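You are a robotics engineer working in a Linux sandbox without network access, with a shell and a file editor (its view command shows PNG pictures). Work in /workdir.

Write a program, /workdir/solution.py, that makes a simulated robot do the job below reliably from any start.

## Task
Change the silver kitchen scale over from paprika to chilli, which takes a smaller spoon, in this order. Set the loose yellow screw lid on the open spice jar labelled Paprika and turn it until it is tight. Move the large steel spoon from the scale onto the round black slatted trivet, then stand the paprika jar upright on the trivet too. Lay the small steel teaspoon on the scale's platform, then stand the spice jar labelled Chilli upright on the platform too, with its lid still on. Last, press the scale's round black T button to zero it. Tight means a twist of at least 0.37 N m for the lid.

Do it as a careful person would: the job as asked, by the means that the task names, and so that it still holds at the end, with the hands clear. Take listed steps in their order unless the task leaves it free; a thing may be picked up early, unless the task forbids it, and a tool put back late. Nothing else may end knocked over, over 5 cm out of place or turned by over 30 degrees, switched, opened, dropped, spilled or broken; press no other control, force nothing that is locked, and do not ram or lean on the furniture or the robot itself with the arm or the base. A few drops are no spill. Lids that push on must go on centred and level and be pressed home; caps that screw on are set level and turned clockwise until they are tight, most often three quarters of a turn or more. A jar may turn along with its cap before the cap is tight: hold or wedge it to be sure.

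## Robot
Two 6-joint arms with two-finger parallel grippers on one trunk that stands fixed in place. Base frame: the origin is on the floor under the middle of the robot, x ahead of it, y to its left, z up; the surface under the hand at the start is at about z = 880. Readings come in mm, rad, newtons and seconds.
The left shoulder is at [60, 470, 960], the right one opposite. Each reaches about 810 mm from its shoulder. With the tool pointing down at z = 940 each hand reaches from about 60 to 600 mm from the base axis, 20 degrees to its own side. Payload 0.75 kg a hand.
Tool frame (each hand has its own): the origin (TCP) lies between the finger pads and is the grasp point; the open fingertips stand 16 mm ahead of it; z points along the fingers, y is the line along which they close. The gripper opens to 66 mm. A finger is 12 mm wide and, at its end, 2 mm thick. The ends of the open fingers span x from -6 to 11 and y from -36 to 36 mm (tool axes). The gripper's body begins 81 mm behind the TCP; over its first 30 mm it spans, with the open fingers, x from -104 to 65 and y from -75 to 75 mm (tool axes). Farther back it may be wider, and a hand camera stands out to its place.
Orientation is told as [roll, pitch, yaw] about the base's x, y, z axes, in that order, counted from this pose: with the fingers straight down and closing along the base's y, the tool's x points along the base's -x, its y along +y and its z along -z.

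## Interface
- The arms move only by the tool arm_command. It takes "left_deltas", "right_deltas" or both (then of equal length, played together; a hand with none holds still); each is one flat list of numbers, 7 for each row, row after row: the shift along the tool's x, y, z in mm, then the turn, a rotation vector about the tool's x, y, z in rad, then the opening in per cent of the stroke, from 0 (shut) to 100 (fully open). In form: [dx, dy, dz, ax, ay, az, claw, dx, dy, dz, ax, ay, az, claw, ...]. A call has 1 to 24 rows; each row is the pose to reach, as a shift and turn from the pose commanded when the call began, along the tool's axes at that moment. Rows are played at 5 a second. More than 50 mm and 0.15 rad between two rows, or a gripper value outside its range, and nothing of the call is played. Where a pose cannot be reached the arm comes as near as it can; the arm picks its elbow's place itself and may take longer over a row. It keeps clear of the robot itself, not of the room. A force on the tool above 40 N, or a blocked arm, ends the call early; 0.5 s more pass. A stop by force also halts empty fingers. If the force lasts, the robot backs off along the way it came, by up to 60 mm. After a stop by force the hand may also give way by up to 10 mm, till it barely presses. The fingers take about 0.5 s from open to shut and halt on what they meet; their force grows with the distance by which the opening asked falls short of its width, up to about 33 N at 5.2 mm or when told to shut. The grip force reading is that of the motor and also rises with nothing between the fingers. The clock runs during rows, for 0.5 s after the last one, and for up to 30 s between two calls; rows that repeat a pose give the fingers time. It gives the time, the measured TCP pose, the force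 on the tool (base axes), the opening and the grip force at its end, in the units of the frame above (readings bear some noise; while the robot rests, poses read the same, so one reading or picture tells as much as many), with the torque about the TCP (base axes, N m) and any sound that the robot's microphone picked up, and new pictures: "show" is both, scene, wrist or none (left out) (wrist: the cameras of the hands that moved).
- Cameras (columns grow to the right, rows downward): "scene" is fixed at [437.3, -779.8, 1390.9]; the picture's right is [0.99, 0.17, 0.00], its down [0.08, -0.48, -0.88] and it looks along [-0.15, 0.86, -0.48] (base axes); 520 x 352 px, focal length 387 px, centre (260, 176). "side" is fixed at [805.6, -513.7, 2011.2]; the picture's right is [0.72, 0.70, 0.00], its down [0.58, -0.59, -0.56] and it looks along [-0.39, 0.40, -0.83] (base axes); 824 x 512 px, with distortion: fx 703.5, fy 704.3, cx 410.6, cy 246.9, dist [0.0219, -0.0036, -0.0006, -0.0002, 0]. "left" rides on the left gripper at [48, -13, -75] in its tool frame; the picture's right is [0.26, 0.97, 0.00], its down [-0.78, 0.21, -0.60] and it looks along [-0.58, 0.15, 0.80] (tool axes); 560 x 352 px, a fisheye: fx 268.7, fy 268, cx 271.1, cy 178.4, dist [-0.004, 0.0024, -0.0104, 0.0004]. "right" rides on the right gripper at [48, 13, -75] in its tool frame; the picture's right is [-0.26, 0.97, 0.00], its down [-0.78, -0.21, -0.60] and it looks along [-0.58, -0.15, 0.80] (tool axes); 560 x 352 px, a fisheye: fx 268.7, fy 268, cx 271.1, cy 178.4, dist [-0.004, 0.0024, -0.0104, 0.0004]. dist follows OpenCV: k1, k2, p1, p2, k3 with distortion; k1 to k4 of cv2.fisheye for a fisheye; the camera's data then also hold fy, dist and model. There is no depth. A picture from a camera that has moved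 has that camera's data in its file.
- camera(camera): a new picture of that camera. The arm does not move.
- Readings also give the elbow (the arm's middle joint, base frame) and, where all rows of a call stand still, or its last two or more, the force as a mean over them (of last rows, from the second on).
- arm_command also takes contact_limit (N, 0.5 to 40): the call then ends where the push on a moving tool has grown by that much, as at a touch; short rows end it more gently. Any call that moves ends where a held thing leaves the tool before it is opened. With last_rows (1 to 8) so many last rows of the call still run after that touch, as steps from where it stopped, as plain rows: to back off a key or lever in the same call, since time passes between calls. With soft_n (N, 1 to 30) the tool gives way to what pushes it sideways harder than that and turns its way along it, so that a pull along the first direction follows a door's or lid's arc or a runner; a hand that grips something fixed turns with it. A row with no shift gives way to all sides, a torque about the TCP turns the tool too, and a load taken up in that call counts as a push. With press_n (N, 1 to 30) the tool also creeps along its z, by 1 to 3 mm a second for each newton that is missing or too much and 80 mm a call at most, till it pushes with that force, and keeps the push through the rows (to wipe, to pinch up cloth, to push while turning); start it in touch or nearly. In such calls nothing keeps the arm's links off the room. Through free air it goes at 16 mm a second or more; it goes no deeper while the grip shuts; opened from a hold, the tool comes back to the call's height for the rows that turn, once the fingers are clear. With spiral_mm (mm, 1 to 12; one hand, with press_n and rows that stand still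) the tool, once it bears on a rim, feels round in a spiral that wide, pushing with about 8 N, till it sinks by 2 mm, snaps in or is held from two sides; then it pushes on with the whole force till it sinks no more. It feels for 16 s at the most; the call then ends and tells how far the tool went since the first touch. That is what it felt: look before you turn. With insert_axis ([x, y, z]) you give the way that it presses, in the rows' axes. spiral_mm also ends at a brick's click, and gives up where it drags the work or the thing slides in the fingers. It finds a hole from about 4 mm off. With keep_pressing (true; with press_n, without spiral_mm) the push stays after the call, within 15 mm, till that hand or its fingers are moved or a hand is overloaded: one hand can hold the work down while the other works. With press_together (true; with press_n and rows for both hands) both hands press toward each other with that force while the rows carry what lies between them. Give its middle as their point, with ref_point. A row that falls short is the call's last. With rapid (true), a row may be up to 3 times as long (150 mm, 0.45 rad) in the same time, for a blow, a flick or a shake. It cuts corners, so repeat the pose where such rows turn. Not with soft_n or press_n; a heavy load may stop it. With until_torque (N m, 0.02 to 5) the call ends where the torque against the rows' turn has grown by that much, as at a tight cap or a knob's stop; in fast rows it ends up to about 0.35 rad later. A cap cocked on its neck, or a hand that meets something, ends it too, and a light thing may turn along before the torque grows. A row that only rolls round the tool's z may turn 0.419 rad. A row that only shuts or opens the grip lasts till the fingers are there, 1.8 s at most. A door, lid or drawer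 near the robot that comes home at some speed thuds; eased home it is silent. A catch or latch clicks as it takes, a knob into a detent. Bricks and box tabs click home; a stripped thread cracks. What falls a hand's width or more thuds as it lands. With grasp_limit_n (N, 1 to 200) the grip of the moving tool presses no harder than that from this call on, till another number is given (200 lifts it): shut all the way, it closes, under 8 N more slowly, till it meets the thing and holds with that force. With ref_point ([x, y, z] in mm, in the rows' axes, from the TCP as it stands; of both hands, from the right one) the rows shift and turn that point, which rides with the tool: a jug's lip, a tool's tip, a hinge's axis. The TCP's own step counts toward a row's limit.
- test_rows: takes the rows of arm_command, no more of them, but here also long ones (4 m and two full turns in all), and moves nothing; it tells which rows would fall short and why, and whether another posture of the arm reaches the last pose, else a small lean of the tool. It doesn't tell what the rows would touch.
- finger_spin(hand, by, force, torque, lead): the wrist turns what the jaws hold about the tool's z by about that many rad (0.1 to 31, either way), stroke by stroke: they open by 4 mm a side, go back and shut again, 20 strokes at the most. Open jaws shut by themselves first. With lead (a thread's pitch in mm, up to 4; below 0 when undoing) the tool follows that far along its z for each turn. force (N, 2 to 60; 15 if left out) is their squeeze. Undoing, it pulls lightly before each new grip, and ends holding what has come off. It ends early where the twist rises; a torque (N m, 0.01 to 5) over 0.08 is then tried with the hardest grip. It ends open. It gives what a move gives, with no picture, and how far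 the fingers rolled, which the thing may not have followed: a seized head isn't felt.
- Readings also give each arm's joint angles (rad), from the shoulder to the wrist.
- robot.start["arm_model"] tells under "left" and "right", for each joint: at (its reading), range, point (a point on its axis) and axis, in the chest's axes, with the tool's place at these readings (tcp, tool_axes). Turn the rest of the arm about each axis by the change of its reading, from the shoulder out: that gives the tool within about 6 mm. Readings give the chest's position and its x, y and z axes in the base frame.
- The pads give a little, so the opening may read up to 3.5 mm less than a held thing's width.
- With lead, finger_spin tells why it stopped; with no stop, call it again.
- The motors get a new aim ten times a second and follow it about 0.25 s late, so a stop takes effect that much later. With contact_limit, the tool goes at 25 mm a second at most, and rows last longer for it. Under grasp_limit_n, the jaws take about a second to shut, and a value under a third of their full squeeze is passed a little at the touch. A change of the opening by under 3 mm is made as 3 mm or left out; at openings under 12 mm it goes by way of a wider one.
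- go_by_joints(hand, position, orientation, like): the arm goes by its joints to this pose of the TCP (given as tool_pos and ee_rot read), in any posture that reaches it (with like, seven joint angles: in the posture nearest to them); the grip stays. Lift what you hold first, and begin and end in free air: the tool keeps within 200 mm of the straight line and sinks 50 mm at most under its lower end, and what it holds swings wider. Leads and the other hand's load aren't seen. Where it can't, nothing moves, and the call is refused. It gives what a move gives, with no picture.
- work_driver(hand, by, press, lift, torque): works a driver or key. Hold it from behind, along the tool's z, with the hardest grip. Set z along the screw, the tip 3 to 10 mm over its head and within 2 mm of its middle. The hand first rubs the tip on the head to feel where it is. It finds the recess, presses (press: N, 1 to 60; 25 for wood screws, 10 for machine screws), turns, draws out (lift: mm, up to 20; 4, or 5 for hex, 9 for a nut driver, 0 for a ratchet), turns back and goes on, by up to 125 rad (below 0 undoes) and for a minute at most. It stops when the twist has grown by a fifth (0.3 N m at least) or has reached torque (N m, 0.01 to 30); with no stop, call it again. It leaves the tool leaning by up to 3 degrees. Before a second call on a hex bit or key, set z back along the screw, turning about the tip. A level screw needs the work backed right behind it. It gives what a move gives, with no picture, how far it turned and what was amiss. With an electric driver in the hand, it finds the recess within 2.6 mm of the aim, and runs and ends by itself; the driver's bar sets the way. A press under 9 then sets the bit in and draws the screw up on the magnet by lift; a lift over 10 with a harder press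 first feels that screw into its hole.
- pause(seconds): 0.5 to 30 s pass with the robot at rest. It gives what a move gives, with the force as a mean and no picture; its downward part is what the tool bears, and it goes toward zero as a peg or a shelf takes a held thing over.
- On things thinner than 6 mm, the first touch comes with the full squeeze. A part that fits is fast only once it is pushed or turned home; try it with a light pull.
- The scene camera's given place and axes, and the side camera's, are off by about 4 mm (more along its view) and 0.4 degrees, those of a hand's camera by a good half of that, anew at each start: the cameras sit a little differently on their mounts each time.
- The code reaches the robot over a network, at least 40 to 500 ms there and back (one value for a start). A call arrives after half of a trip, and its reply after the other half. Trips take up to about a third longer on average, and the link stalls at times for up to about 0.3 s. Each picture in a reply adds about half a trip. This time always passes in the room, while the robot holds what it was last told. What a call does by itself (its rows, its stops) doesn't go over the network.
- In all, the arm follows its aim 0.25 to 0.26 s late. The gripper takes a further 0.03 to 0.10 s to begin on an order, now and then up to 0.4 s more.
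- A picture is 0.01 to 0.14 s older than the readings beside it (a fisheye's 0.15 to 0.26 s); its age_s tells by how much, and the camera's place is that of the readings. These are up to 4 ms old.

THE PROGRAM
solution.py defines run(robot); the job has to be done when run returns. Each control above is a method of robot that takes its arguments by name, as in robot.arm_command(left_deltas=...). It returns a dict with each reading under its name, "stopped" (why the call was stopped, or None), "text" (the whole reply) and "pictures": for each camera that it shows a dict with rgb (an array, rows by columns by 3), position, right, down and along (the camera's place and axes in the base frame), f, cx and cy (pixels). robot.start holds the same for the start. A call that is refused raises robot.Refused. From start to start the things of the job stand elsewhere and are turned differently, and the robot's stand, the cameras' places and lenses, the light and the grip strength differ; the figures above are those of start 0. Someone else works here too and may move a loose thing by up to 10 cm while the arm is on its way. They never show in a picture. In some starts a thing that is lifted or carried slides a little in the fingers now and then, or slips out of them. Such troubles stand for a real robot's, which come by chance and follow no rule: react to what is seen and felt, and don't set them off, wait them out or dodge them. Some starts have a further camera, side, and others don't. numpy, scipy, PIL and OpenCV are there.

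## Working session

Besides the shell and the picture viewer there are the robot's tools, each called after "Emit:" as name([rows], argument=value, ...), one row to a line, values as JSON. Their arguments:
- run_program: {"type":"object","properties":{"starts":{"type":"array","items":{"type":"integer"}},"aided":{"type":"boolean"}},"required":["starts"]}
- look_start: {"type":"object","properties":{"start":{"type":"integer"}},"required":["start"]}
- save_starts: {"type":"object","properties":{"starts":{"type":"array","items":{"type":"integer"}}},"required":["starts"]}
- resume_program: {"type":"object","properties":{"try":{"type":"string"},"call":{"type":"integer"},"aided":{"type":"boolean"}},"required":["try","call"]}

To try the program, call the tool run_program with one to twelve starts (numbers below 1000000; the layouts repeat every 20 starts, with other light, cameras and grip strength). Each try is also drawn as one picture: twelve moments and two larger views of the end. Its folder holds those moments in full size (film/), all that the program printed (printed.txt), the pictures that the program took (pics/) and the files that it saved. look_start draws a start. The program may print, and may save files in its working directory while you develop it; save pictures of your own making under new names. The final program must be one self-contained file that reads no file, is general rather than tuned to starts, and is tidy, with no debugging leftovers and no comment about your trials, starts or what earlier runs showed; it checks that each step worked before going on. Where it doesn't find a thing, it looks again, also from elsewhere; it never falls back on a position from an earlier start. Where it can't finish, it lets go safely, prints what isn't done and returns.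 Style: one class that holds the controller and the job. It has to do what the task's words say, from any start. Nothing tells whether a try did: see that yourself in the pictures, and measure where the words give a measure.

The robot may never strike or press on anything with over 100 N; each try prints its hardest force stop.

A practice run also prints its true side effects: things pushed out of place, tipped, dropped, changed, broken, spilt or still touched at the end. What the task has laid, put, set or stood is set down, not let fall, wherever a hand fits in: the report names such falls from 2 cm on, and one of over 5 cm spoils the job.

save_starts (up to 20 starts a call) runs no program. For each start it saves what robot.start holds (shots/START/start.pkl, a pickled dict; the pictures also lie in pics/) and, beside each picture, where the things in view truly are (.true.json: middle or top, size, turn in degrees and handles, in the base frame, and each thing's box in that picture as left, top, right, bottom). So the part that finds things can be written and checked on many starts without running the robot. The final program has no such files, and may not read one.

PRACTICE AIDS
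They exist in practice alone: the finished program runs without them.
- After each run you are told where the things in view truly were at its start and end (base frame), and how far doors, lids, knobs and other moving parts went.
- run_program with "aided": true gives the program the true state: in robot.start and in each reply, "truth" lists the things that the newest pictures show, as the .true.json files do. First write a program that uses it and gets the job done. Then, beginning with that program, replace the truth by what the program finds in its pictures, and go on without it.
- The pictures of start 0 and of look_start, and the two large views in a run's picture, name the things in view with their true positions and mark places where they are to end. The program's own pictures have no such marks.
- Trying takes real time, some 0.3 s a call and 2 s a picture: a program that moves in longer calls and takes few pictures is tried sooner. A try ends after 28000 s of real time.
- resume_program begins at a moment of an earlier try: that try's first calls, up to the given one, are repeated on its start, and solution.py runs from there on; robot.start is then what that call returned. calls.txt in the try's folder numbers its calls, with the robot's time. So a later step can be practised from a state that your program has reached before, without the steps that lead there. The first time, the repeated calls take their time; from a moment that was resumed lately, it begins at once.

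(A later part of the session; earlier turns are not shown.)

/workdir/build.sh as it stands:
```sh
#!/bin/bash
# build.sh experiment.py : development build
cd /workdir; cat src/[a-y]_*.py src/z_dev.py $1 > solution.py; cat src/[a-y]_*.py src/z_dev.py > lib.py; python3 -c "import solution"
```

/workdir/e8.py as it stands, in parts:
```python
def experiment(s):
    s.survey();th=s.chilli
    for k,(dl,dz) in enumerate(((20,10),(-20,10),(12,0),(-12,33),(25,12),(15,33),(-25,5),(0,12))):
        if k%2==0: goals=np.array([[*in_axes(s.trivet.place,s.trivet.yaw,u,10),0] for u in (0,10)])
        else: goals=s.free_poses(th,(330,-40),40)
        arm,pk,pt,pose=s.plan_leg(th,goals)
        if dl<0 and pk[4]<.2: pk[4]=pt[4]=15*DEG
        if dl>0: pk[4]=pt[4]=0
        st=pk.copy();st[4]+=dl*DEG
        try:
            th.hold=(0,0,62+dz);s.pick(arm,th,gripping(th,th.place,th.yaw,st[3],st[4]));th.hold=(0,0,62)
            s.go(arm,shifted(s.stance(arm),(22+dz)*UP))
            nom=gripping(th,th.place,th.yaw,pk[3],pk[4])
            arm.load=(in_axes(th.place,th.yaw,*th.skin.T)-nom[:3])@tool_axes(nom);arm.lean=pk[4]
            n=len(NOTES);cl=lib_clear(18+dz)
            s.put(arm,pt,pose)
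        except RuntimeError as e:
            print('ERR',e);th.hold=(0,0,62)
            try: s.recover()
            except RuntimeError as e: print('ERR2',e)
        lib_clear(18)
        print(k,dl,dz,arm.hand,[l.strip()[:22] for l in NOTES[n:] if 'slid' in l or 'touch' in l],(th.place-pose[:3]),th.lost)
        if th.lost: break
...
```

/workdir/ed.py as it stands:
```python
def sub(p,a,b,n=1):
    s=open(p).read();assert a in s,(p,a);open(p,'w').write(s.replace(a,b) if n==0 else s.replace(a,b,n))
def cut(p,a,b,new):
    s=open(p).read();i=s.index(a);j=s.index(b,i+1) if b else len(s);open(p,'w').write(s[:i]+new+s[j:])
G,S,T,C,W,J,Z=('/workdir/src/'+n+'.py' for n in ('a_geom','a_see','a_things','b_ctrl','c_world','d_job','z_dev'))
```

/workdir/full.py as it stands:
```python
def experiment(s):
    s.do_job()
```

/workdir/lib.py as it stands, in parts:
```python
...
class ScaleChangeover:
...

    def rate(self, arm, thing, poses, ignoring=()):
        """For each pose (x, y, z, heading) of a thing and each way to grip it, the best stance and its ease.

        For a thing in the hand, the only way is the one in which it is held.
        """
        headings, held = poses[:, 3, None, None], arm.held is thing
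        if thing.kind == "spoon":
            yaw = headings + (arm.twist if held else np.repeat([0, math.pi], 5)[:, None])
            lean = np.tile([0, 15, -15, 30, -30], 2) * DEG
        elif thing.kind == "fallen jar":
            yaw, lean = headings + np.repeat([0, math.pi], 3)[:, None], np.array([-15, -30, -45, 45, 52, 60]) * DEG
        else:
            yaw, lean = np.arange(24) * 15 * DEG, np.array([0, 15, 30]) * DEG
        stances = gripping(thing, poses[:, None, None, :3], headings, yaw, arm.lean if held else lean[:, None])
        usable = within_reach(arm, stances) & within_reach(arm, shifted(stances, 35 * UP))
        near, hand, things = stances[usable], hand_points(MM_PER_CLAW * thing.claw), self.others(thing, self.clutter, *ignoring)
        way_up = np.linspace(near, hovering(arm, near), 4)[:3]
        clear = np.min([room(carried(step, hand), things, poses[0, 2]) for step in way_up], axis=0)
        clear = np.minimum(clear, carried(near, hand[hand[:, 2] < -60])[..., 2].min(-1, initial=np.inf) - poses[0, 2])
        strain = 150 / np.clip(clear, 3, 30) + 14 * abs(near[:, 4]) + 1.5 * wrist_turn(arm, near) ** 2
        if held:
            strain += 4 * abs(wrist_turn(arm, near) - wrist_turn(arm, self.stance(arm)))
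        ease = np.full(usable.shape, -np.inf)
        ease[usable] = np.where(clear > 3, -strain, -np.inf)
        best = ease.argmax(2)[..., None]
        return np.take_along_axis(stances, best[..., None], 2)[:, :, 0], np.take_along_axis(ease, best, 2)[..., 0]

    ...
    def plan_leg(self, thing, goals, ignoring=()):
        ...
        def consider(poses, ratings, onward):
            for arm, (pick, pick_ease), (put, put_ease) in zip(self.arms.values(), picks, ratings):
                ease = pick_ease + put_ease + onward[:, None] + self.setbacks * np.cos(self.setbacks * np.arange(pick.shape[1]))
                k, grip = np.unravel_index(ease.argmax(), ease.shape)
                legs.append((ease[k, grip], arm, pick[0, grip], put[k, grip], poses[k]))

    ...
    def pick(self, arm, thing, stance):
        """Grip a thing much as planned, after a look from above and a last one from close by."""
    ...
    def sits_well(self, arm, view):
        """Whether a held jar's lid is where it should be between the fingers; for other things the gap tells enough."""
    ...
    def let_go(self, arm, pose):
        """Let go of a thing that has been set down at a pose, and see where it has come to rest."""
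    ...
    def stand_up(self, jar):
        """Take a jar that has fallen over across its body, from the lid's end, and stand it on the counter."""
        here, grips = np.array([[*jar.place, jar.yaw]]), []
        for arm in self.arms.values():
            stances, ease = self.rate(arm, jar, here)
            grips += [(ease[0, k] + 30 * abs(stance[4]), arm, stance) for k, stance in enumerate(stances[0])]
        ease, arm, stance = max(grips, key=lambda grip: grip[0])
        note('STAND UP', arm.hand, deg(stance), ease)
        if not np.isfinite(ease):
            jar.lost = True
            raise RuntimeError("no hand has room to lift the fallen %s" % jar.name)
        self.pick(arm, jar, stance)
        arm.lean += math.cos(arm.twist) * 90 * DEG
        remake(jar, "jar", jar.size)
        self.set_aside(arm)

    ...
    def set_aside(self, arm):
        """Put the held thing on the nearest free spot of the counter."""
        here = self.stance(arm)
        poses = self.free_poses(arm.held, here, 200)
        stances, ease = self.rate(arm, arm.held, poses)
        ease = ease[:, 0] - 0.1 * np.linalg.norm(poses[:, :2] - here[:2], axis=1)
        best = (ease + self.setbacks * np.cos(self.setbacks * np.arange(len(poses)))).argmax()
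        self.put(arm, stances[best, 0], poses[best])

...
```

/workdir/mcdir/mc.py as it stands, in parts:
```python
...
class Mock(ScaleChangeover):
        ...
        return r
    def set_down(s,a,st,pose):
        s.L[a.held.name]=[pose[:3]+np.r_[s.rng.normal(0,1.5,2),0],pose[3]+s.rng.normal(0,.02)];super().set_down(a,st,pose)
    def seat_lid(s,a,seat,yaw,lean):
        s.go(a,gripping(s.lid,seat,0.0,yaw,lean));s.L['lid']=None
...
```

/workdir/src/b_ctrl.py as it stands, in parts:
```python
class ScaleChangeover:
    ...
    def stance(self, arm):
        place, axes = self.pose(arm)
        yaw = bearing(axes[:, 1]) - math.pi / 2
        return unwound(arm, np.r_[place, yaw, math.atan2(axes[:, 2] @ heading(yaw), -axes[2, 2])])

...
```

Emit:
run_program(starts=[401,408,410,414], aided=true)

```text
start 401: the program ran to its end; ended at 213 s after 95 calls; force stops 0; side effects: none; picture: runs/032_start401/film.png
truly, at the start (base frame, mm): spice jar middle [365.0, 162.0, 948.0], turned -5.0 degrees; spoon middle [430.0, 250.0, 907.0], turned 0.0 degrees; trivet middle [324.0, -179.0, 889.0], turned 59.0 degrees; teaspoon middle [232.0, 216.0, 887.0], turned 63.0 degrees; kitchen scale pan top [438.0, 200.0, 898.0], turned -90.0 degrees; spice jar middle [376.0, 27.0, 930.0], turned -174.0 degrees; kitchen scale tare button middle [334.0, 145.0, 899.0], slid to -0.0 (shut 0.0, open 2.0); kitchen scale middle [420.0, 200.0, 889.0], turned -90.0 degrees; lid middle [376.0, 27.0, 974.0], turned -174.0 degrees; lid middle [280.0, 70.0, 889.0], turned -90.0 degrees; beef short rib middle [456.0, -717.0, 907.0], turned 10.0 degrees; steel stone dish middle [555.0, 440.0, 895.0], turned -90.0 degrees; lime middle [650.0, -394.0, 924.0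], turned -87.0 degrees; lime middle [664.0, -471.0, 925.0], turned -90.0 degrees; beef short rib middle [470.0, -800.0, 907.0], turned 12.0 degrees
truly, at the end (base frame, mm): spice jar middle [365.0, 162.0, 948.0], turned -5.0 degrees; spoon middle [430.0, 250.0, 907.0], turned 0.0 degrees; trivet middle [324.0, -179.0, 889.0], turned 59.0 degrees; teaspoon middle [232.0, 216.0, 887.0], turned 63.0 degrees; kitchen scale pan top [438.0, 200.0, 898.0], turned -90.0 degrees; spice jar middle [397.0, -24.0, 930.0], turned -165.0 degrees; kitchen scale tare button middle [334.0, 145.0, 899.0], slid to -0.0 (shut 0.0, open 2.0); lid middle [397.0, -24.0, 974.0], turned -165.0 degrees; lid middle [280.0, 70.0, 889.0], turned -90.0 degrees; kitchen scale middle [420.0, 200.0, 889.0], turned -90.0 degrees; pitted cherry middle [664.0, 7.0, 916.0], turned 9.0 degrees; pitted cherry middle [670.0, -16.0, 916.0], turned 37.0 degrees; pitted cherry middle [665.0, 35.0, 916.0], turned 70.0 degrees; pitted cherry middle [692.0, 2.0, 916.0], turned -40.0 degrees; pitted cherry middle [687.0, 30.0, 916.0], turned -64.0 degrees; cherry stone middle [543.0, 448.0, 887.0], turned -90.0 degrees
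truly, parts that move: kitchen scale tare button slides from 0 (shut) to 2 (open) mm: -0 at the start, -0 to -0 on the way, -0 at the end
0 laid [403.2 -29.1 880.   57.2] found fallen jar [410.7 -32.1 880. ] 64.0 65s
   stood STAND UP left [416.6 -20.2 907.2 243.8  45. ] 4.848183045942211   touch -3.1 [ [393.3 -23.5 880. ] (array([397., -24., 930.]), array([0., 0., 1.]), 0)
Traceback (most recent call last):
  File "solution.py", line 1970, in run
    experiment(s)
    ~~~~~~~~~~^^^
  File "solution.py", line 2017, in experiment
    if room(in_axes(p,yaw,*f.skin.T),s.others(th),p[2])>12 and lay(s,th,pose): break
                                                               ~~~^^^^^^^^^^^
  File "solution.py", line 2005, in lay
    s.pick(arm,th,pk);s.carry(arm,pt);s.settle(arm,shifted(pt,12*UP),2.0);s.touch_down(arm,pt);s.open_hand(arm,100.0);s.withdraw(arm)
    ~~~~~~^^^^^^^^^^^
  File "solution.py", line 1525, in pick
    self.confirm(thing, [view], 6.0)
    ~~~~~~~~~~~~^^^^^^^^^^^^^^^^^^^^
  File "solution.py", line 1330, in confirm
    raise RuntimeError("the %s has moved" % thing.name)
RuntimeError: the chilli jar has moved

start 408: the program ran to its end; ended at 62 s after 21 calls; force stops 0; side effects: none; picture: runs/032_start408/film.png
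truly, at the start (base frame, mm): spice jar middle [365.0, 201.0, 948.0], turned 76.0 degrees; spoon middle [421.0, 290.0, 907.0], turned -161.0 degrees; trivet middle [291.0, -241.0, 889.0], turned 74.0 degrees; teaspoon middle [254.0, 346.0, 887.0], turned 70.0 degrees; kitchen scale pan top [438.0, 250.0, 898.0], turned -90.0 degrees; spice jar middle [302.0, -30.0, 930.0], turned 71.0 degrees; kitchen scale tare button middle [334.0, 195.0, 899.0], slid to -0.0 (shut 0.0, open 2.0); kitchen scale middle [420.0, 250.0, 889.0], turned -90.0 degrees; lid middle [280.0, 120.0, 889.0], turned -90.0 degrees; lid middle [302.0, -30.0, 974.0], turned 71.0 degrees; beef short rib middle [456.0, -667.0, 907.0], turned 10.0 degrees; steel stone dish middle [555.0, 490.0, 895.0], turned -90.0 degrees; beef short rib middle [470.0, -750.0, 907.0], turned 12.0 degrees; white enamel dish middle [470.0, -750.0, 902.0], turned -78.0 degrees; lime middle [664.0, -421.0, 925.0], turned -90.0 degrees; parsley bunch middle [700.0, -641.0, 1077.0], turned -90.0 degrees
truly, at the end (base frame, mm): spice jar middle [365.0, 201.0, 948.0], turned 76.0 degrees; spoon middle [421.0, 290.0, 907.0], turned -161.0 degrees; trivet middle [291.0, -241.0, 889.0], turned 74.0 degrees; teaspoon middle [254.0, 346.0, 887.0], turned 70.0 degrees; kitchen scale pan top [438.0, 250.0, 898.0], turned -90.0 degrees; spice jar middle [302.0, -30.0, 930.0], turned 71.0 degrees; kitchen scale tare button middle [334.0, 195.0, 899.0], slid to -0.0 (shut 0.0, open 2.0); kitchen scale middle [420.0, 250.0, 889.0], turned -90.0 degrees; lid middle [280.0, 120.0, 889.0], turned -90.0 degrees; lid middle [302.0, -30.0, 974.0], turned 71.0 degrees; cherry stone middle [544.0, 475.0, 887.0], turned 4.0 degrees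; cherry stone middle [544.0, 486.0, 887.0], turned -43.0 degrees; cherry stone middle [554.0, 468.0, 887.0], turned -168.0 degrees; cherry stone middle [543.0, 498.0, 887.0], turned -90.0 degrees; cherry stone middle [554.0, 481.0, 887.0], turned 145.0 degrees; steel stone dish middle [555.0, 490.0, 895.0], turned -90.0 degrees
truly, parts that move: kitchen scale tare button slides from 0 (shut) to 2 (open) mm: -0 at the start, -0 to -0 on the way, -0 at the end
Traceback (most recent call last):
  File "solution.py", line 1970, in run
    experiment(s)
    ~~~~~~~~~~^^^
  File "solution.py", line 2017, in experiment
    if room(in_axes(p,yaw,*f.skin.T),s.others(th),p[2])>12 and lay(s,th,pose): break
                                                               ~~~^^^^^^^^^^^
  File "solution.py", line 2005, in lay
    s.pick(arm,th,pk);s.carry(arm,pt);s.settle(arm,shifted(pt,12*UP),2.0);s.touch_down(arm,pt);s.open_hand(arm,100.0);s.withdraw(arm)
    ~~~~~~^^^^^^^^^^^
  File "solution.py", line 1511, in pick
    self.travel(arm, hovering(arm, stance, 45 * (thing.kind == "spoon")))
    ~~~~~~~~~~~^^^^^^^^^^^^^^^^^^^^^^^^^^^^^^^^^^^^^^^^^^^^^^^^^^^^^^^^^^
  File "solution.py", line 1147, in travel
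    self.go(arm, raised(arm, here, max(here[2], TRAVEL)), raised(arm, stance, max(stance[2], TRAVEL)), stance)
    ~~~~~~~^^^^^^^^^^^^^^^^^^^^^^^^^^^^^^^^^^^^^^^^^^^^^^^^^^^^^^^^^^^^^^^^^^^^^^^^^^^^^^^^^^^^^^^^^^^^^^^^^^^
  File "solution.py", line 1114, in go
    raise RuntimeError("a pose is out of the %s arm's reach" % arm.hand)
RuntimeError: a pose is out of the right arm's reach

start 410: the program ran to its end; ended at 373 s after 162 calls; force stops 0; side effects: none; picture: runs/032_start410/film.png
truly, at the start (base frame, mm): spice jar middle [473.0, 197.0, 948.0], turned 86.0 degrees; spoon middle [471.0, 266.0, 907.0], turned 175.0 degrees; trivet middle [386.0, -241.0, 889.0], turned -71.0 degrees; teaspoon middle [291.0, 238.0, 887.0], turned -76.0 degrees; kitchen scale pan top [488.0, 200.0, 898.0], turned -90.0 degrees; spice jar middle [350.0, -59.0, 930.0], turned 111.0 degrees; kitchen scale tare button middle [384.0, 145.0, 899.0], slid to -0.0 (shut 0.0, open 2.0); lid middle [350.0, -59.0, 974.0], turned 111.0 degrees; lid middle [330.0, 70.0, 889.0], turned -90.0 degrees; kitchen scale middle [470.0, 200.0, 889.0], turned -90.0 degrees; cherry stone middle [594.0, 424.0, 887.0], turned 4.0 degrees; cherry stone middle [604.0, 418.0, 887.0], turned -168.0 degrees; cherry stone middle [594.0, 436.0, 887.0], turned -43.0 degrees; cherry stone middle [604.0, 431.0, 887.0], turned 145.0 degrees; cherry stone middle [593.0, 448.0, 887.0], turned -90.0 degrees; steel stone dish middle [605.0, 440.0, 895.0], turned -90.0 degrees
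truly, at the end (base frame, mm): spice jar middle [473.0, 197.0, 948.0], turned 86.0 degrees; spoon middle [471.0, 266.0, 907.0], turned 175.0 degrees; trivet middle [386.0, -241.0, 889.0], turned -71.0 degrees; teaspoon middle [291.0, 238.0, 887.0], turned -76.0 degrees; kitchen scale pan top [488.0, 200.0, 898.0], turned -90.0 degrees; spice jar middle [325.0, -354.0, 930.0], turned 57.0 degrees; kitchen scale tare button middle [384.0, 145.0, 899.0], slid to -0.0 (shut 0.0, open 2.0); lid middle [325.0, -354.0, 974.0], turned 57.0 degrees; kitchen scale middle [470.0, 200.0, 889.0], turned -90.0 degrees; beef short rib middle [506.0, -717.0, 907.0], turned 10.0 degrees; lid middle [330.0, 70.0, 889.0], turned -90.0 degrees; lime middle [700.0, -395.0, 924.0], turned -87.0 degrees; cherry stone middle [594.0, 424.0, 887.0], turned 4.0 degrees; cherry stone middle [594.0, 436.0, 887.0], turned -43.0 degrees; lime middle [714.0, -471.0, 925.0], turned -90.0 degrees; cherry stone middle [593.0, 448.0, 887.0], turned -90.0 degrees
truly, parts that move: kitchen scale tare button slides from 0 (shut) to 2 (open) mm: -0 at the start, -0 to -0 on the way, -0 at the end
0 laid [ 450.    48.1  880.  -110.8] found fallen jar [453.5  44.4 880. ] -110.0 72s
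   stood STAND UP right [449.   31.9 907.2  70.   45. ] 7.207181790193648   touch -1.9 [ [449.8  34.9 880. ] (array([453.,  29., 930.]), array([0., 0., 1.]), 0)
1 laid [ 397.6 -251.9  898.   160.2] found fallen jar [ 399.7 -250.7  898. ] 161.0 64s
   stood STAND UP right [ 387.1 -246.4  925.2  341.2   45. ] 5.0051604695118606   touch -0.7 [ [ 330.8 -348.5  880. ] (array([ 325., -354.,  930.]), array([0., 0., 1.]), 0)
2 no place

start 414: the program ran to its end; ended at 554 s after 244 calls; force stops 0; side effects: none; picture: runs/032_start414/film.png
truly, at the start (base frame, mm): spice jar middle [435.0, 191.0, 948.0], turned 156.0 degrees; spoon middle [430.0, 300.0, 907.0], turned 0.0 degrees; trivet middle [350.0, -210.0, 889.0], turned 172.0 degrees; teaspoon middle [249.0, 254.0, 887.0], turned 109.0 degrees; kitchen scale pan top [438.0, 250.0, 898.0], turned -90.0 degrees; spice jar middle [373.0, -33.0, 930.0], turned 178.0 degrees; kitchen scale tare button middle [334.0, 195.0, 899.0], slid to -0.0 (shut 0.0, open 2.0); kitchen scale middle [420.0, 250.0, 889.0], turned -90.0 degrees; cherry stone middle [544.0, 475.0, 887.0], turned 4.0 degrees; steel stone dish middle [555.0, 490.0, 895.0], turned -90.0 degrees; lid middle [280.0, 120.0, 889.0], turned -90.0 degrees; beef short rib middle [456.0, -667.0, 907.0], turned 10.0 degrees; lid middle [373.0, -33.0, 974.0], turned 178.0 degrees; beef short rib middle [470.0, -750.0, 907.0], turned 12.0 degrees; white enamel dish middle [470.0, -750.0, 902.0], turned -78.0 degrees; pitted cherry middle [682.0, 107.0, 916.0], turned -13.0 degrees
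truly, at the end (base frame, mm): spice jar middle [435.0, 191.0, 948.0], turned 156.0 degrees; spoon middle [430.0, 300.0, 907.0], turned 0.0 degrees; trivet middle [350.0, -210.0, 889.0], turned 172.0 degrees; teaspoon middle [249.0, 254.0, 887.0], turned 109.0 degrees; kitchen scale pan top [438.0, 250.0, 898.0], turned -90.0 degrees; spice jar middle [366.0, 374.0, 930.0], turned 179.0 degrees; kitchen scale tare button middle [334.0, 195.0, 899.0], slid to -0.0 (shut 0.0, open 2.0); lid middle [366.0, 374.0, 974.0], turned 179.0 degrees; cherry stone middle [544.0, 475.0, 887.0], turned 4.0 degrees; steel stone dish middle [555.0, 490.0, 895.0], turned -90.0 degrees; cherry stone middle [554.0, 468.0, 887.0], turned -168.0 degrees; cherry stone middle [568.0, 474.0, 887.0], turned -27.0 degrees; cherry stone middle [567.0, 486.0, 887.0], turned -74.0 degrees; kitchen scale middle [420.0, 250.0, 889.0], turned -90.0 degrees; lid middle [280.0, 120.0, 889.0], turned -90.0 degrees; beef short rib middle [456.0, -667.0, 907.0], turned 10.0 degrees
truly, parts that move: kitchen scale tare button slides from 0 (shut) to 2 (open) mm: -0 at the start, -0 to -0 on the way, -0 at the end
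0 laid [ 380.2   32.   880.  -104.5] found fallen jar [383.5  29.1 880. ] -105.0 73s
   stood STAND UP right [380.1  16.2 907.2  75.   45. ] 7.178896008120351   touch -1.2 [ [378.8  19.1 880. ] (array([374.,  20., 930.]), array([0., 0., 1.]), 0)
1 laid [ 342.5 -228.5  898.  -160.6] found fallen jar [ 333.8 -211.7  898. ] -157.0 64s
   stood STAND UP right [ 321.5 -216.8  925.2   22.5   45. ] 6.909586594279897   touch -0.2 [ [ 249.2 -132.5  880. ] (array([ 244., -131.,  930.]), array([0., 0., 1.]), 0)
2 laid [ 386.4  242.2  898.  -172.6] found fallen jar [384.6 238.  898. ] -172.0 73s
   stood STAND UP left [370.8 236.2 924.8   7.5  52. ] 2.734087312473754   touch 0.3 [- [371.  375.5 880. ] (array([366., 374., 930.]), array([0., 0., 1.]), 0)
```

```bash
cd /workdir && python3 - <<'E'
from ed import *
sub(W,"""            grips += [(ease[0, k] + 30 * abs(stance[4]), arm, stance) for k, stance in enumerate(stances[0])]
""","""            ease = ease[0] + 30 * abs(stances[0, :, 4]) + self.whim(ease.shape[1])
            grips += [(own, arm, stance) for own, stance in zip(ease, stances[0])]
""")
sub(W,"""onward[:, None] + self.setbacks * np.cos(self.setbacks * np.arange(pick.shape[1]))""","""onward[:, None] + self.whim(pick.shape[1])""")
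sub(W,"""        best = (ease + self.setbacks * np.cos(self.setbacks * np.arange(len(poses)))).argmax()
""","""        best = (ease + self.whim(len(poses))).argmax()
""")
sub(W,'''    def rate(self, arm, thing, poses, ignoring=()):''','''    def whim(self, count):
        """A bias for each of so many choices, which makes the choice differ after each setback."""
        return self.setbacks * np.cos(self.setbacks * np.arange(count))

    def rate(self, arm, thing, poses, ignoring=()):''')
s=open('e8.py').read()
s=s.replace("'slid' in l or 'touch' in l","'slid' in l or 'touch' in l or 'REG' in l").replace("l.strip()[:22]","l.strip()[:36 if 'REG' in l else 20]")
open('e8.py','w').write(s)
E
./build.sh e8.py; cat e8.py
```

```text
def experiment(s):
    s.survey();th=s.chilli
    for k,(dl,dz) in enumerate(((20,10),(-20,10),(12,0),(-12,33),(25,12),(15,33),(-25,5),(0,12))):
        if k%2==0: goals=np.array([[*in_axes(s.trivet.place,s.trivet.yaw,u,10),0] for u in (0,10)])
        else: goals=s.free_poses(th,(330,-40),40)
        arm,pk,pt,pose=s.plan_leg(th,goals)
        if dl<0 and pk[4]<.2: pk[4]=pt[4]=15*DEG
        if dl>0: pk[4]=pt[4]=0
        st=pk.copy();st[4]+=dl*DEG
        try:
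            th.hold=(0,0,62+dz);s.pick(arm,th,gripping(th,th.place,th.yaw,st[3],st[4]));th.hold=(0,0,62)
            s.go(arm,shifted(s.stance(arm),(22+dz)*UP))
            nom=gripping(th,th.place,th.yaw,pk[3],pk[4])
            arm.load=(in_axes(th.place,th.yaw,*th.skin.T)-nom[:3])@tool_axes(nom);arm.lean=pk[4]
            n=len(NOTES);cl=lib_clear(18+dz)
            s.put(arm,pt,pose)
        except RuntimeError as e:
            print('ERR',e);th.hold=(0,0,62)
            try: s.recover()
            except RuntimeError as e: print('ERR2',e)
        lib_clear(18)
        print(k,dl,dz,arm.hand,[l.strip()[:36 if 'REG' in l else 20] for l in NOTES[n:] if 'slid' in l or 'touch' in l or 'REG' in l],(th.place-pose[:3]),th.lost)
        if th.lost: break
def lib_clear(c):
    globals()['CLEARANCE']=float(c)
```

Emit:
run_program(starts=[401,407,408], aided=true)

```text
start 401: the program ran to its end; ended at 401 s after 240 calls; force stops 0; side effects: none; picture: runs/033_start401/film.png
truly, at the start (base frame, mm): spice jar middle [365.0, 162.0, 948.0], turned -5.0 degrees; spoon middle [430.0, 250.0, 907.0], turned 0.0 degrees; trivet middle [324.0, -179.0, 889.0], turned 59.0 degrees; teaspoon middle [232.0, 216.0, 887.0], turned 63.0 degrees; kitchen scale pan top [438.0, 200.0, 898.0], turned -90.0 degrees; spice jar middle [376.0, 27.0, 930.0], turned -174.0 degrees; kitchen scale tare button middle [334.0, 145.0, 899.0], slid to -0.0 (shut 0.0, open 2.0); kitchen scale middle [420.0, 200.0, 889.0], turned -90.0 degrees; lid middle [376.0, 27.0, 974.0], turned -174.0 degrees; lid middle [280.0, 70.0, 889.0], turned -90.0 degrees; beef short rib middle [456.0, -717.0, 907.0], turned 10.0 degrees; steel stone dish middle [555.0, 440.0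, 895.0], turned -90.0 degrees; lime middle [650.0, -394.0, 924.0], turned -87.0 degrees; lime middle [664.0, -471.0, 925.0], turned -90.0 degrees; beef short rib middle [470.0, -800.0, 907.0], turned 12.0 degrees
truly, at the end (base frame, mm): spice jar middle [365.0, 162.0, 948.0], turned -5.0 degrees; spoon middle [430.0, 250.0, 907.0], turned 0.0 degrees; trivet middle [346.0, -269.0, 889.0], turned 59.0 degrees; teaspoon middle [232.0, 216.0, 887.0], turned 63.0 degrees; kitchen scale pan top [438.0, 200.0, 898.0], turned -90.0 degrees; spice jar middle [294.0, -40.0, 930.0], turned -173.0 degrees; kitchen scale tare button middle [334.0, 145.0, 899.0], slid to -0.0 (shut 0.0, open 2.0); lid middle [294.0, -40.0, 974.0], turned -173.0 degrees; lid middle [280.0, 70.0, 889.0], turned -90.0 degrees; kitchen scale middle [420.0, 200.0, 889.0], turned -90.0 degrees; steel stone dish middle [555.0, 440.0, 895.0], turned -90.0 degrees; pitted cherry middle [664.0, 7.0, 916.0], turned 9.0 degrees; pitted cherry middle [670.0, -16.0, 916.0], turned 37.0 degrees; pitted cherry middle [665.0, 35.0, 916.0], turned 70.0 degrees; pitted cherry middle [687.0, 30.0, 916.0], turned -64.0 degrees; pitted cherry middle [682.0, 57.0, 916.0], turned -13.0 degrees
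truly, parts that move: kitchen scale tare button slides from 0 (shut) to 2 (open) mm: -0 at the start, -0 to -0 on the way, -0 at the end
0 20 10 right ['slid 15.0 tilt 19.0', 'REGAUGED [28.6 -0.6 71. ] 21.0', 'slid 0.8 tilt -2.0', 'touch 0.7 [0.2 2. ] ', 'slid 2.0 tilt 0.0'] [1.8 2.4 0. ] False
1 -20 10 right ['slid 17.6 tilt -24.0', 'REGAUGED [-8.   0.5 76.3] -23.0', 'slid 0.5 tilt -1.0', 'touch 1.3 [0.6 0.5] ', 'slid 1.0 tilt -2.0'] [-1.4 -3.   0. ] False
ERR the trivet is not where it was
2 12 0 right ['slid 8.9 tilt 11.0', 'REGAUGED [15.1 -0.5 65.8] 12.0', 'slid 0.9 tilt -1.0', 'slid 0.6 tilt -1.0', 'touch 0.4 [0.5 1. ] ', 'slid 0.8 tilt 0.0'] [-18.8 120.2 -18. ] False
3 -12 33 right ['slid 32.8 tilt -14.0', 'REGAUGED [ 8.4 -0.  99.3] -11.0', 'slid 0.8 tilt -2.0', 'touch 1.4 [-0.6  0.7', 'slid 0.8 tilt -2.0'] [-0.8  0.8  0. ] False
ERR the trivet is not where it was
4 25 12 right ['slid 18.3 tilt 24.0', 'REGAUGED [35.  -0.9 70.5] 26.0', 'slid 0.5 tilt -3.0', 'slid 1.2 tilt -3.0', 'touch 1.5 [0.5 1.5] ', 'slid 0.4 tilt -2.0'] [-18.3 123.2 -18. ] False
5 15 33 right ['slid 33.3 tilt 14.0', 'REGAUGED [27.9  0.  97.4] 16.0', 'slid 1.1 tilt -2.0', 'touch 0.6 [-0.   0.4', 'slid 1.0 tilt -2.0'] [0.6 1.1 0. ] False
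ERR the trivet is not where it was
6 -25 5 right ['slid 18.5 tilt -27.0', 'REGAUGED [-10.5  -0.2  71.3] -26.0', 'slid 0.9 tilt -1.0', 'slid 0.1 tilt 0.0', 'touch 0.1 [-0.1 -0.1', 'slid 0.4 tilt 0.0'] [-57.7 102.2 -18. ] False
7 0 12 right ['slid 10.5 tilt -2.0', 'REGAUGED [ 2.6 -0.1 78.5] 0.0', 'slid 1.1 tilt -2.0', 'touch 0.1 [0.5 0.6] ', 'slid 0.8 tilt -2.0'] [0.8 0.3 0. ] False

start 407: the program ran to its end; ended at 67 s after 23 calls; force stops 0; side effects: none; picture: runs/033_start407/film.png
truly, at the start (base frame, mm): spice jar middle [379.0, 209.0, 948.0], turned 153.0 degrees; spoon middle [408.0, 277.0, 907.0], turned -1.0 degrees; trivet middle [326.0, -109.0, 889.0], turned -5.0 degrees; teaspoon middle [230.0, 260.0, 887.0], turned -87.0 degrees; kitchen scale pan top [438.0, 250.0, 898.0], turned -90.0 degrees; spice jar middle [407.0, 67.0, 930.0], turned 10.0 degrees; kitchen scale tare button middle [334.0, 195.0, 899.0], slid to -0.0 (shut 0.0, open 2.0); kitchen scale middle [420.0, 250.0, 889.0], turned -90.0 degrees; lid middle [407.0, 67.0, 974.0], turned 10.0 degrees; lid middle [280.0, 120.0, 889.0], turned -90.0 degrees; beef short rib middle [456.0, -667.0, 907.0], turned 10.0 degrees; beef short rib middle [470.0, -750.0, 907.0], turned 12.0 degrees; white enamel dish middle [470.0, -750.0, 902.0], turned -78.0 degrees; cherry stone middle [544.0, 475.0, 887.0], turned 4.0 degrees; cherry stone middle [554.0, 468.0, 887.0], turned -168.0 degrees; cherry stone middle [544.0, 486.0, 887.0], turned -43.0 degrees
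truly, at the end (base frame, mm): spice jar middle [379.0, 209.0, 948.0], turned 153.0 degrees; spoon middle [408.0, 277.0, 907.0], turned -1.0 degrees; trivet middle [326.0, -109.0, 889.0], turned -5.0 degrees; teaspoon middle [230.0, 260.0, 887.0], turned -87.0 degrees; kitchen scale pan top [438.0, 250.0, 898.0], turned -90.0 degrees; spice jar middle [407.0, 67.0, 930.0], turned 10.0 degrees; kitchen scale tare button middle [334.0, 195.0, 899.0], slid to -0.0 (shut 0.0, open 2.0); lid middle [407.0, 67.0, 974.0], turned 10.0 degrees; lid middle [280.0, 120.0, 889.0], turned -90.0 degrees; kitchen scale middle [420.0, 250.0, 889.0], turned -90.0 degrees; pitted cherry middle [664.0, 57.0, 916.0], turned 9.0 degrees; pitted cherry middle [670.0, 34.0, 916.0], turned 37.0 degrees; pitted cherry middle [665.0, 85.0, 916.0], turned 70.0 degrees; pitted cherry middle [687.0, 80.0, 916.0], turned -64.0 degrees; pitted cherry middle [692.0, 52.0, 916.0], turned -40.0 degrees; pitted cherry middle [682.0, 107.0, 916.0], turned -13.0 degrees
truly, parts that move: kitchen scale tare button slides from 0 (shut) to 2 (open) mm: -0 at the start, -0 to -0 on the way, -0 at the end
ERR a pose is out of the right arm's reach
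Traceback (most recent call last):
  File "solution.py", line 1975, in run
    experiment(s)
    ~~~~~~~~~~^^^
  File "solution.py", line 2007, in experiment
    print(k,dl,dz,arm.hand,[l.strip()[:36 if 'REG' in l else 20] for l in NOTES[n:] if 'slid' in l or 'touch' in l or 'REG' in l],(th.place-pose[:3]),th.lost)
                                                                                ^
UnboundLocalError: cannot access local variable 'n' where it is not associated with a value

start 408: the program ran to its end; ended at 276 s after 169 calls; force stops 0; side effects: spice chilli tipped; spice chilli was dropped, not set down; picture: runs/033_start408/film.png
truly, at the start (base frame, mm): spice jar middle [365.0, 201.0, 948.0], turned 76.0 degrees; spoon middle [421.0, 290.0, 907.0], turned -161.0 degrees; trivet middle [291.0, -241.0, 889.0], turned 74.0 degrees; teaspoon middle [254.0, 346.0, 887.0], turned 70.0 degrees; kitchen scale pan top [438.0, 250.0, 898.0], turned -90.0 degrees; spice jar middle [302.0, -30.0, 930.0], turned 71.0 degrees; kitchen scale tare button middle [334.0, 195.0, 899.0], slid to -0.0 (shut 0.0, open 2.0); kitchen scale middle [420.0, 250.0, 889.0], turned -90.0 degrees; lid middle [280.0, 120.0, 889.0], turned -90.0 degrees; lid middle [302.0, -30.0, 974.0], turned 71.0 degrees; beef short rib middle [456.0, -667.0, 907.0], turned 10.0 degrees; steel stone dish middle [555.0, 490.0, 895.0], turned -90.0 degrees; beef short rib middle [470.0, -750.0, 907.0], turned 12.0 degrees; white enamel dish middle [470.0, -750.0, 902.0], turned -78.0 degrees; lime middle [664.0, -421.0, 925.0], turned -90.0 degrees; parsley bunch middle [700.0, -641.0, 1077.0], turned -90.0 degrees
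truly, at the end (base frame, mm): spice jar middle [365.0, 201.0, 948.0], turned 76.0 degrees; spoon middle [421.0, 290.0, 907.0], turned -161.0 degrees; trivet middle [291.0, -241.0, 889.0], turned 74.0 degrees; teaspoon middle [254.0, 346.0, 887.0], turned 70.0 degrees; kitchen scale pan top [438.0, 250.0, 898.0], turned -90.0 degrees; spice jar middle [261.0, -66.0, 902.0], turned 8.0 degrees; kitchen scale tare button middle [334.0, 195.0, 899.0], slid to -0.0 (shut 0.0, open 2.0); lid middle [254.0, -22.0, 902.0], turned 8.0 degrees; kitchen scale middle [420.0, 250.0, 889.0], turned -90.0 degrees; lid middle [280.0, 120.0, 889.0], turned -90.0 degrees; steel stone dish middle [555.0, 490.0, 895.0], turned -90.0 degrees
truly, parts that move: kitchen scale tare button slides from 0 (shut) to 2 (open) mm: -0 at the start, -0 to -0 on the way, -0 at the end
0 20 10 right ['slid 14.9 tilt 20.0', 'REGAUGED [26.  -0.5 69.6] 20.0', 'slid 0.2 tilt 0.0', 'touch 0.8 [0.6 0.7] ', 'slid 0.3 tilt 0.0'] [2.9 2.8 0. ] False
1 -20 10 right ['slid 14.8 tilt -25.0', 'REGAUGED [-0.4  0.7 77. ] -16.0', 'slid 2.0 tilt -3.0', 'touch -0.5 [0.1 0.6]', 'slid 2.4 tilt -4.0'] [1.4 2.5 0. ] False
2 12 0 right ['slid 19.0 tilt 15.0', 'REGAUGED [21.5 -0.4 83.6] 13.0', 'slid 0.8 tilt -1.0', 'touch 0.6 [0.8 0.7] ', 'slid 0.9 tilt -1.0'] [0.8 3.7 0. ] False
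3 -12 33 right ['slid 33.2 tilt -13.0', 'REGAUGED [  8.8   0.8 100.8] -11.0', 'slid 0.3 tilt -2.0', 'touch -0.8 [0.6 0.7]', 'slid 0.2 tilt -2.0'] [1.3 1.  0. ] False
4 25 12 right ['slid 18.6 tilt 26.0', 'REGAUGED [32.4 -0.7 69.4] 26.0', 'slid 1.6 tilt -1.0', 'touch 1.1 [0.5 0.3] ', 'slid 1.5 tilt -1.0'] [2.8 2.2 0. ] False
ERR the right arm stopped short: stopped in row 11 (right hand): the held thing left the tool; the commanded pose is now the measured one
5 15 33 right [] [ -0.9 -33.9   0. ] True
```

```bash
cd /workdir && grep -v "step\|settle" runs/033_start408/notes.txt | tail -14 | cut -c1-260; tail -8 runs/033_start408/calls.txt | cut -c1-200; sed -n 80,130p mc.py
```

```text
    slid 1.6 tilt -1.0
    rim 29 1.0
  touch 1.1 [0.5 0.3] [2.2, 3.5, 9.1] gap 41.2
    slid 1.5 tilt -1.0
  look 44 right let_go/put call 156 t 255.9 n 117 [ 0.3  0.6 -0.2]
    see trivet [44] ['0.75 [ 292. -242.  898.] 73']
    see chilli jar [44] ['2.44 [ 285.5 -237.   898. ] 0', '2.44 [ 285.4 -237.   898. ] 0', '2.39 [ 285.5 -237.   898. ] 0']
LEG chilli jar right [ 286.9 -235.6  966.    45.     0. ] -> [291.  -78.3 948.   60.    0. ] 0.3s
  look 45 right pick/experiment call 158 t 258.6 n 152 [-0.2  0.5 -0.3]
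    see chilli jar [45] ['2.31 [ 285.9 -236.6  898. ] 0', '2.31 [ 285.8 -236.6  898. ] 0', '2.26 [ 285.9 -236.6  898. ] 0']
  look 46 right pick/experiment call 160 t 260.6 n 153 [0.2 0.2 0.2]
    see chilli jar [46] ['2.44 [ 285.3 -237.   898. ] 0', '2.44 [ 285.3 -237.   898. ] 0', '2.44 [ 285.3 -237.   898. ] 0']
  carry 12 gap 38.0 z 1021.0 1021.0 mid [ 288.1 -150.1 1019.7   53.3    6.5] 0.1s
  !! call 166 t 270.8 ['stopped in row 11 (right hand): the held thing left the tool; the commanded pose is now the measured one']
162 263.8 s arm_command
163 264.8 s arm_command
164 266.2 s arm_command
165 267.4 s arm_command
166 270.8 s arm_command
167 271.7 s arm_command
168 273.3 s arm_command
169 275.5 s arm_command
lib.shows_trivet=lambda *a:True
lib.gauge_jar=lambda *a:(0,None,0)
lib.shows_zero=lambda *a:True
lib.fit_disc=lambda v,i,p,r,s:(p,1.0)
lib.fit_spoon=lambda v,size,p,y,whole=True:(1.0,p,y)
LAY=[layout(n) for n in range(20)]
def mixed(rng):
    while True:
        base=LAY[rng.integers(20)];L=copy.deepcopy(base);m=Mock(L,rng,0);m.counter.place,m.counter.yaw=L['counter']
        for name in ('trivet','chilli jar','teaspoon','paprika jar','large spoon'):
            o=LAY[rng.integers(20)];sh=base['scale'][0]-o['scale'][0]
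            L[name]=[o[name][0]+sh+np.r_[rng.normal(0,12 if name in('paprika jar','large spoon') else 22,2),0],o[name][1]+(rng.uniform(0,7) if name=='trivet' else rng.normal(0,.1))]
        ok=True;TT=m.true_things()
        for t in TT:
            if t.kind in('counter','scale'): continue
            sk=ring(t.place-18*UP,90) if t.kind=='trivet' else in_axes(t.place,t.yaw,*t.skin.T)
            ok&=room(sk,[o for o in TT if o is not t],sk[:,2].min())>(20 if t.kind!='trivet' else 15) and beside(sk,m.counter).max()<-2
            if t.name in('paprika jar','large spoon'): ok&=beside(t.place,[o for o in TT if o.kind=='scale'][0])<-20
        if ok: return L
def one(seed,mix,verbose=False):
    rng=np.random.default_rng(seed);L=mixed(rng) if mix else copy.deepcopy(LAY[seed%20]);L0=copy.deepcopy(L)
    m=Mock(L,rng,0.25);o=io.StringIO();NOTES.clear()
    with contextlib.redirect_stdout(o): m.do_job()
    out=o.getvalue().strip().split('\n')
    sb=[l[9:] for l in out[:-1] if 'has moved' not in l]
    bad=out[-1]!='the job is done'
    print(seed,'FAIL' if bad else 'ok','legs',m.legs,'least',m.least,'high %d'%m.high,m.events,sorted(set(sb)),out[-1][:50] if bad else '',flush=True)
    if verbose: print({k:(v[0][:2].round(),round(np.degrees(v[1]))) for k,v in L0.items()});print(out)
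    return m
if __name__=='__main__':
    for seed in range(int(sys.argv[1]),int(sys.argv[2])): one(seed,len(sys.argv)>3,int(sys.argv[2])-int(sys.argv[1])==1)
```

View /workdir/runs/033_start408/film.png

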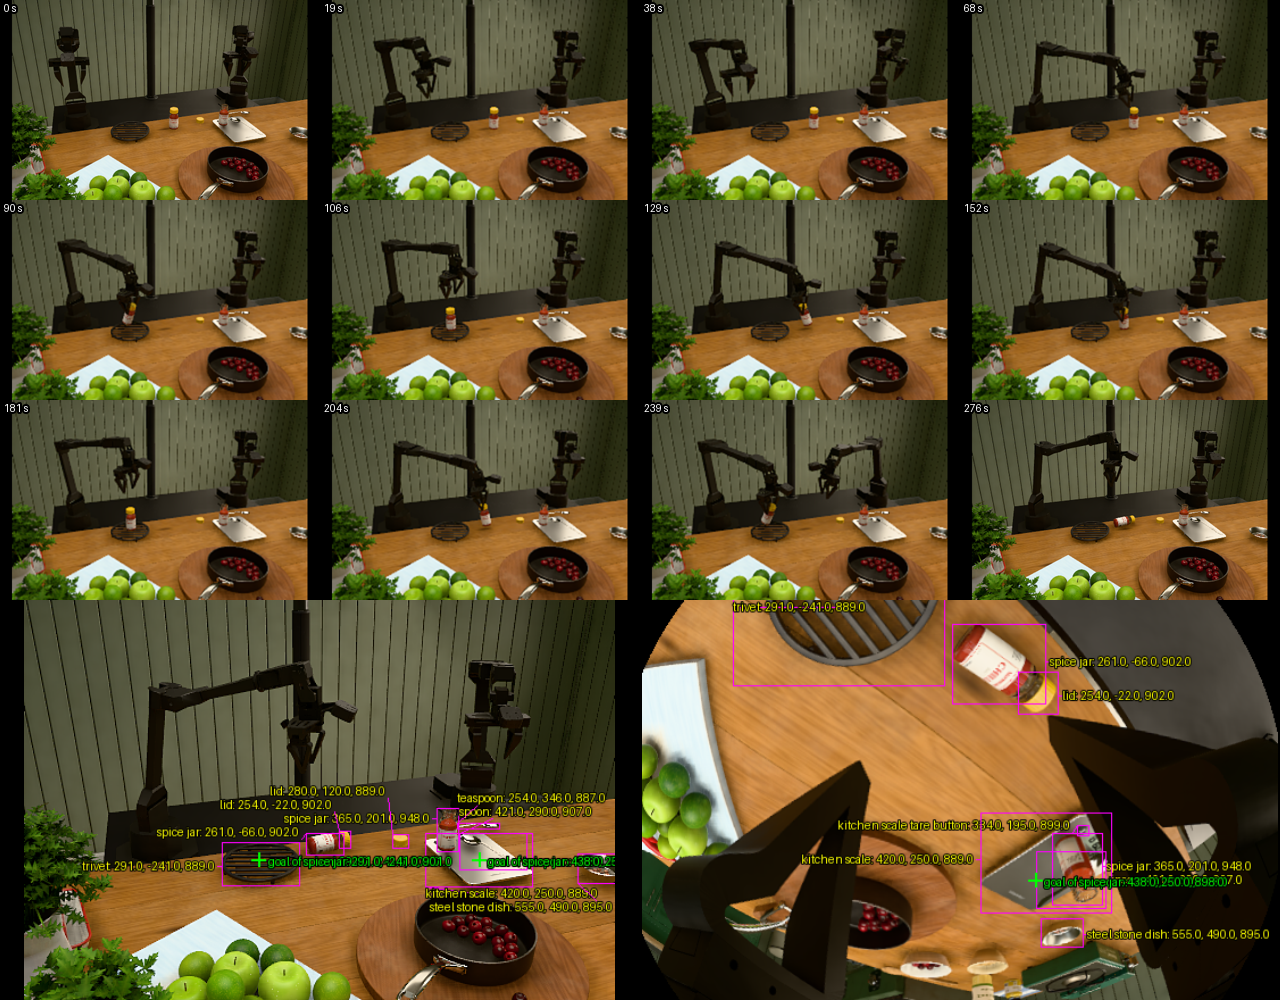

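```bash
cd /workdir && python3 - <<'E'
s=open('mc.py').read()
s=s.replace("def set_down(s,a,st,pose):","def let_go(s,a,pose):").replace("super().set_down(a,st,pose)","super().let_go(a,pose)")
s=s.replace("    def seat_lid(s,a,seat","    def sits_well(s,a,v): return True\n    def seat_lid(s,a,seat")
open('mc.py','w').write(s)
E
./build.sh full.py; nproc; export OMP_NUM_THREADS=1 OPENBLAS_NUM_THREADS=1; time (for k in 0 1 2 3; do python3 mc.py $((k*30)) $((k*30+30)) > tmp/mc$k.txt 2>&1 & done; wait); cat tmp/mc[0-3].txt | grep -c " ok "; cat tmp/mc[0-3].txt | grep -v " ok " | cut -c1-250; cat tmp/mc[0-3].txt | grep " ok " | grep -v "\[\] $" | cut -c1-200
```

```text
2
120
44 ok legs 8 least (13.0, 'teaspoon/chilli jar') high 18 ['shove teaspoon [285. 225.]'] ['no hand has room to move the teaspoon'] 
72 ok legs 8 least (12.9, 'teaspoon/chilli jar') high 36 ['shove teaspoon [280. 173.]'] ['no hand has room to move the teaspoon'] 
real	8m26.675s
user	16m26.804s
sys	0m9.470s
```

```bash
cd /workdir && ./build.sh full.py; cp -r src old/src_034; cat rep.py
```

```text
# rep.py run-prefix... : terse digest of runs
import sys,glob,re
for pre in sys.argv[1:]:
  for d in sorted(glob.glob('runs/'+pre+'*')):
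    try: L=open(d+'/notes.txt').read().split('\n')
    except: print('==',d[5:],'no notes');continue
    print('==',d[5:])
    for l in L:
        if re.match(r'SETBACK|  !!',l) and 'heard: click' not in l and 'stops so far' not in l: print('  ',l[:150])
    print('   seat tries',sum(l.startswith('in hand') for l in L)-1,'strokes',[(l.split()[1],re.search(r'([-.\d]+)\]',l)[1]) for l in L if l.startswith('stroke')],'rim',[l.split()[2][:4] for l in L if l.startswith('    rim')],
     'weak',[(m[1][:8],m[2],m[3][:4]) for l in L for m in [re.match(r"    see (.*?) (\[.*?\]) \['?(.*)",l)] if m and (m[3].startswith(']') or float(m[3][:4])<(.6 if m[1] in('trivet','scale') else 1.3))])
    print('   handle',*[l.split()[1] for l in L if l.startswith('    handle')],'| touch',*[l.split()[1] for l in L if l.startswith('  touch')],'| gaps',*[l.split()[3] for l in L if l.startswith('  carry')],'| maxz',*[int(float(l.split()[6])-float(l.split()[5])) for l in L if l.startswith('  carry')],'| minmatch',min([int(re.search(r' n (\d+)',l)[1]) for l in L if l.startswith('  look')] or [0]))
```

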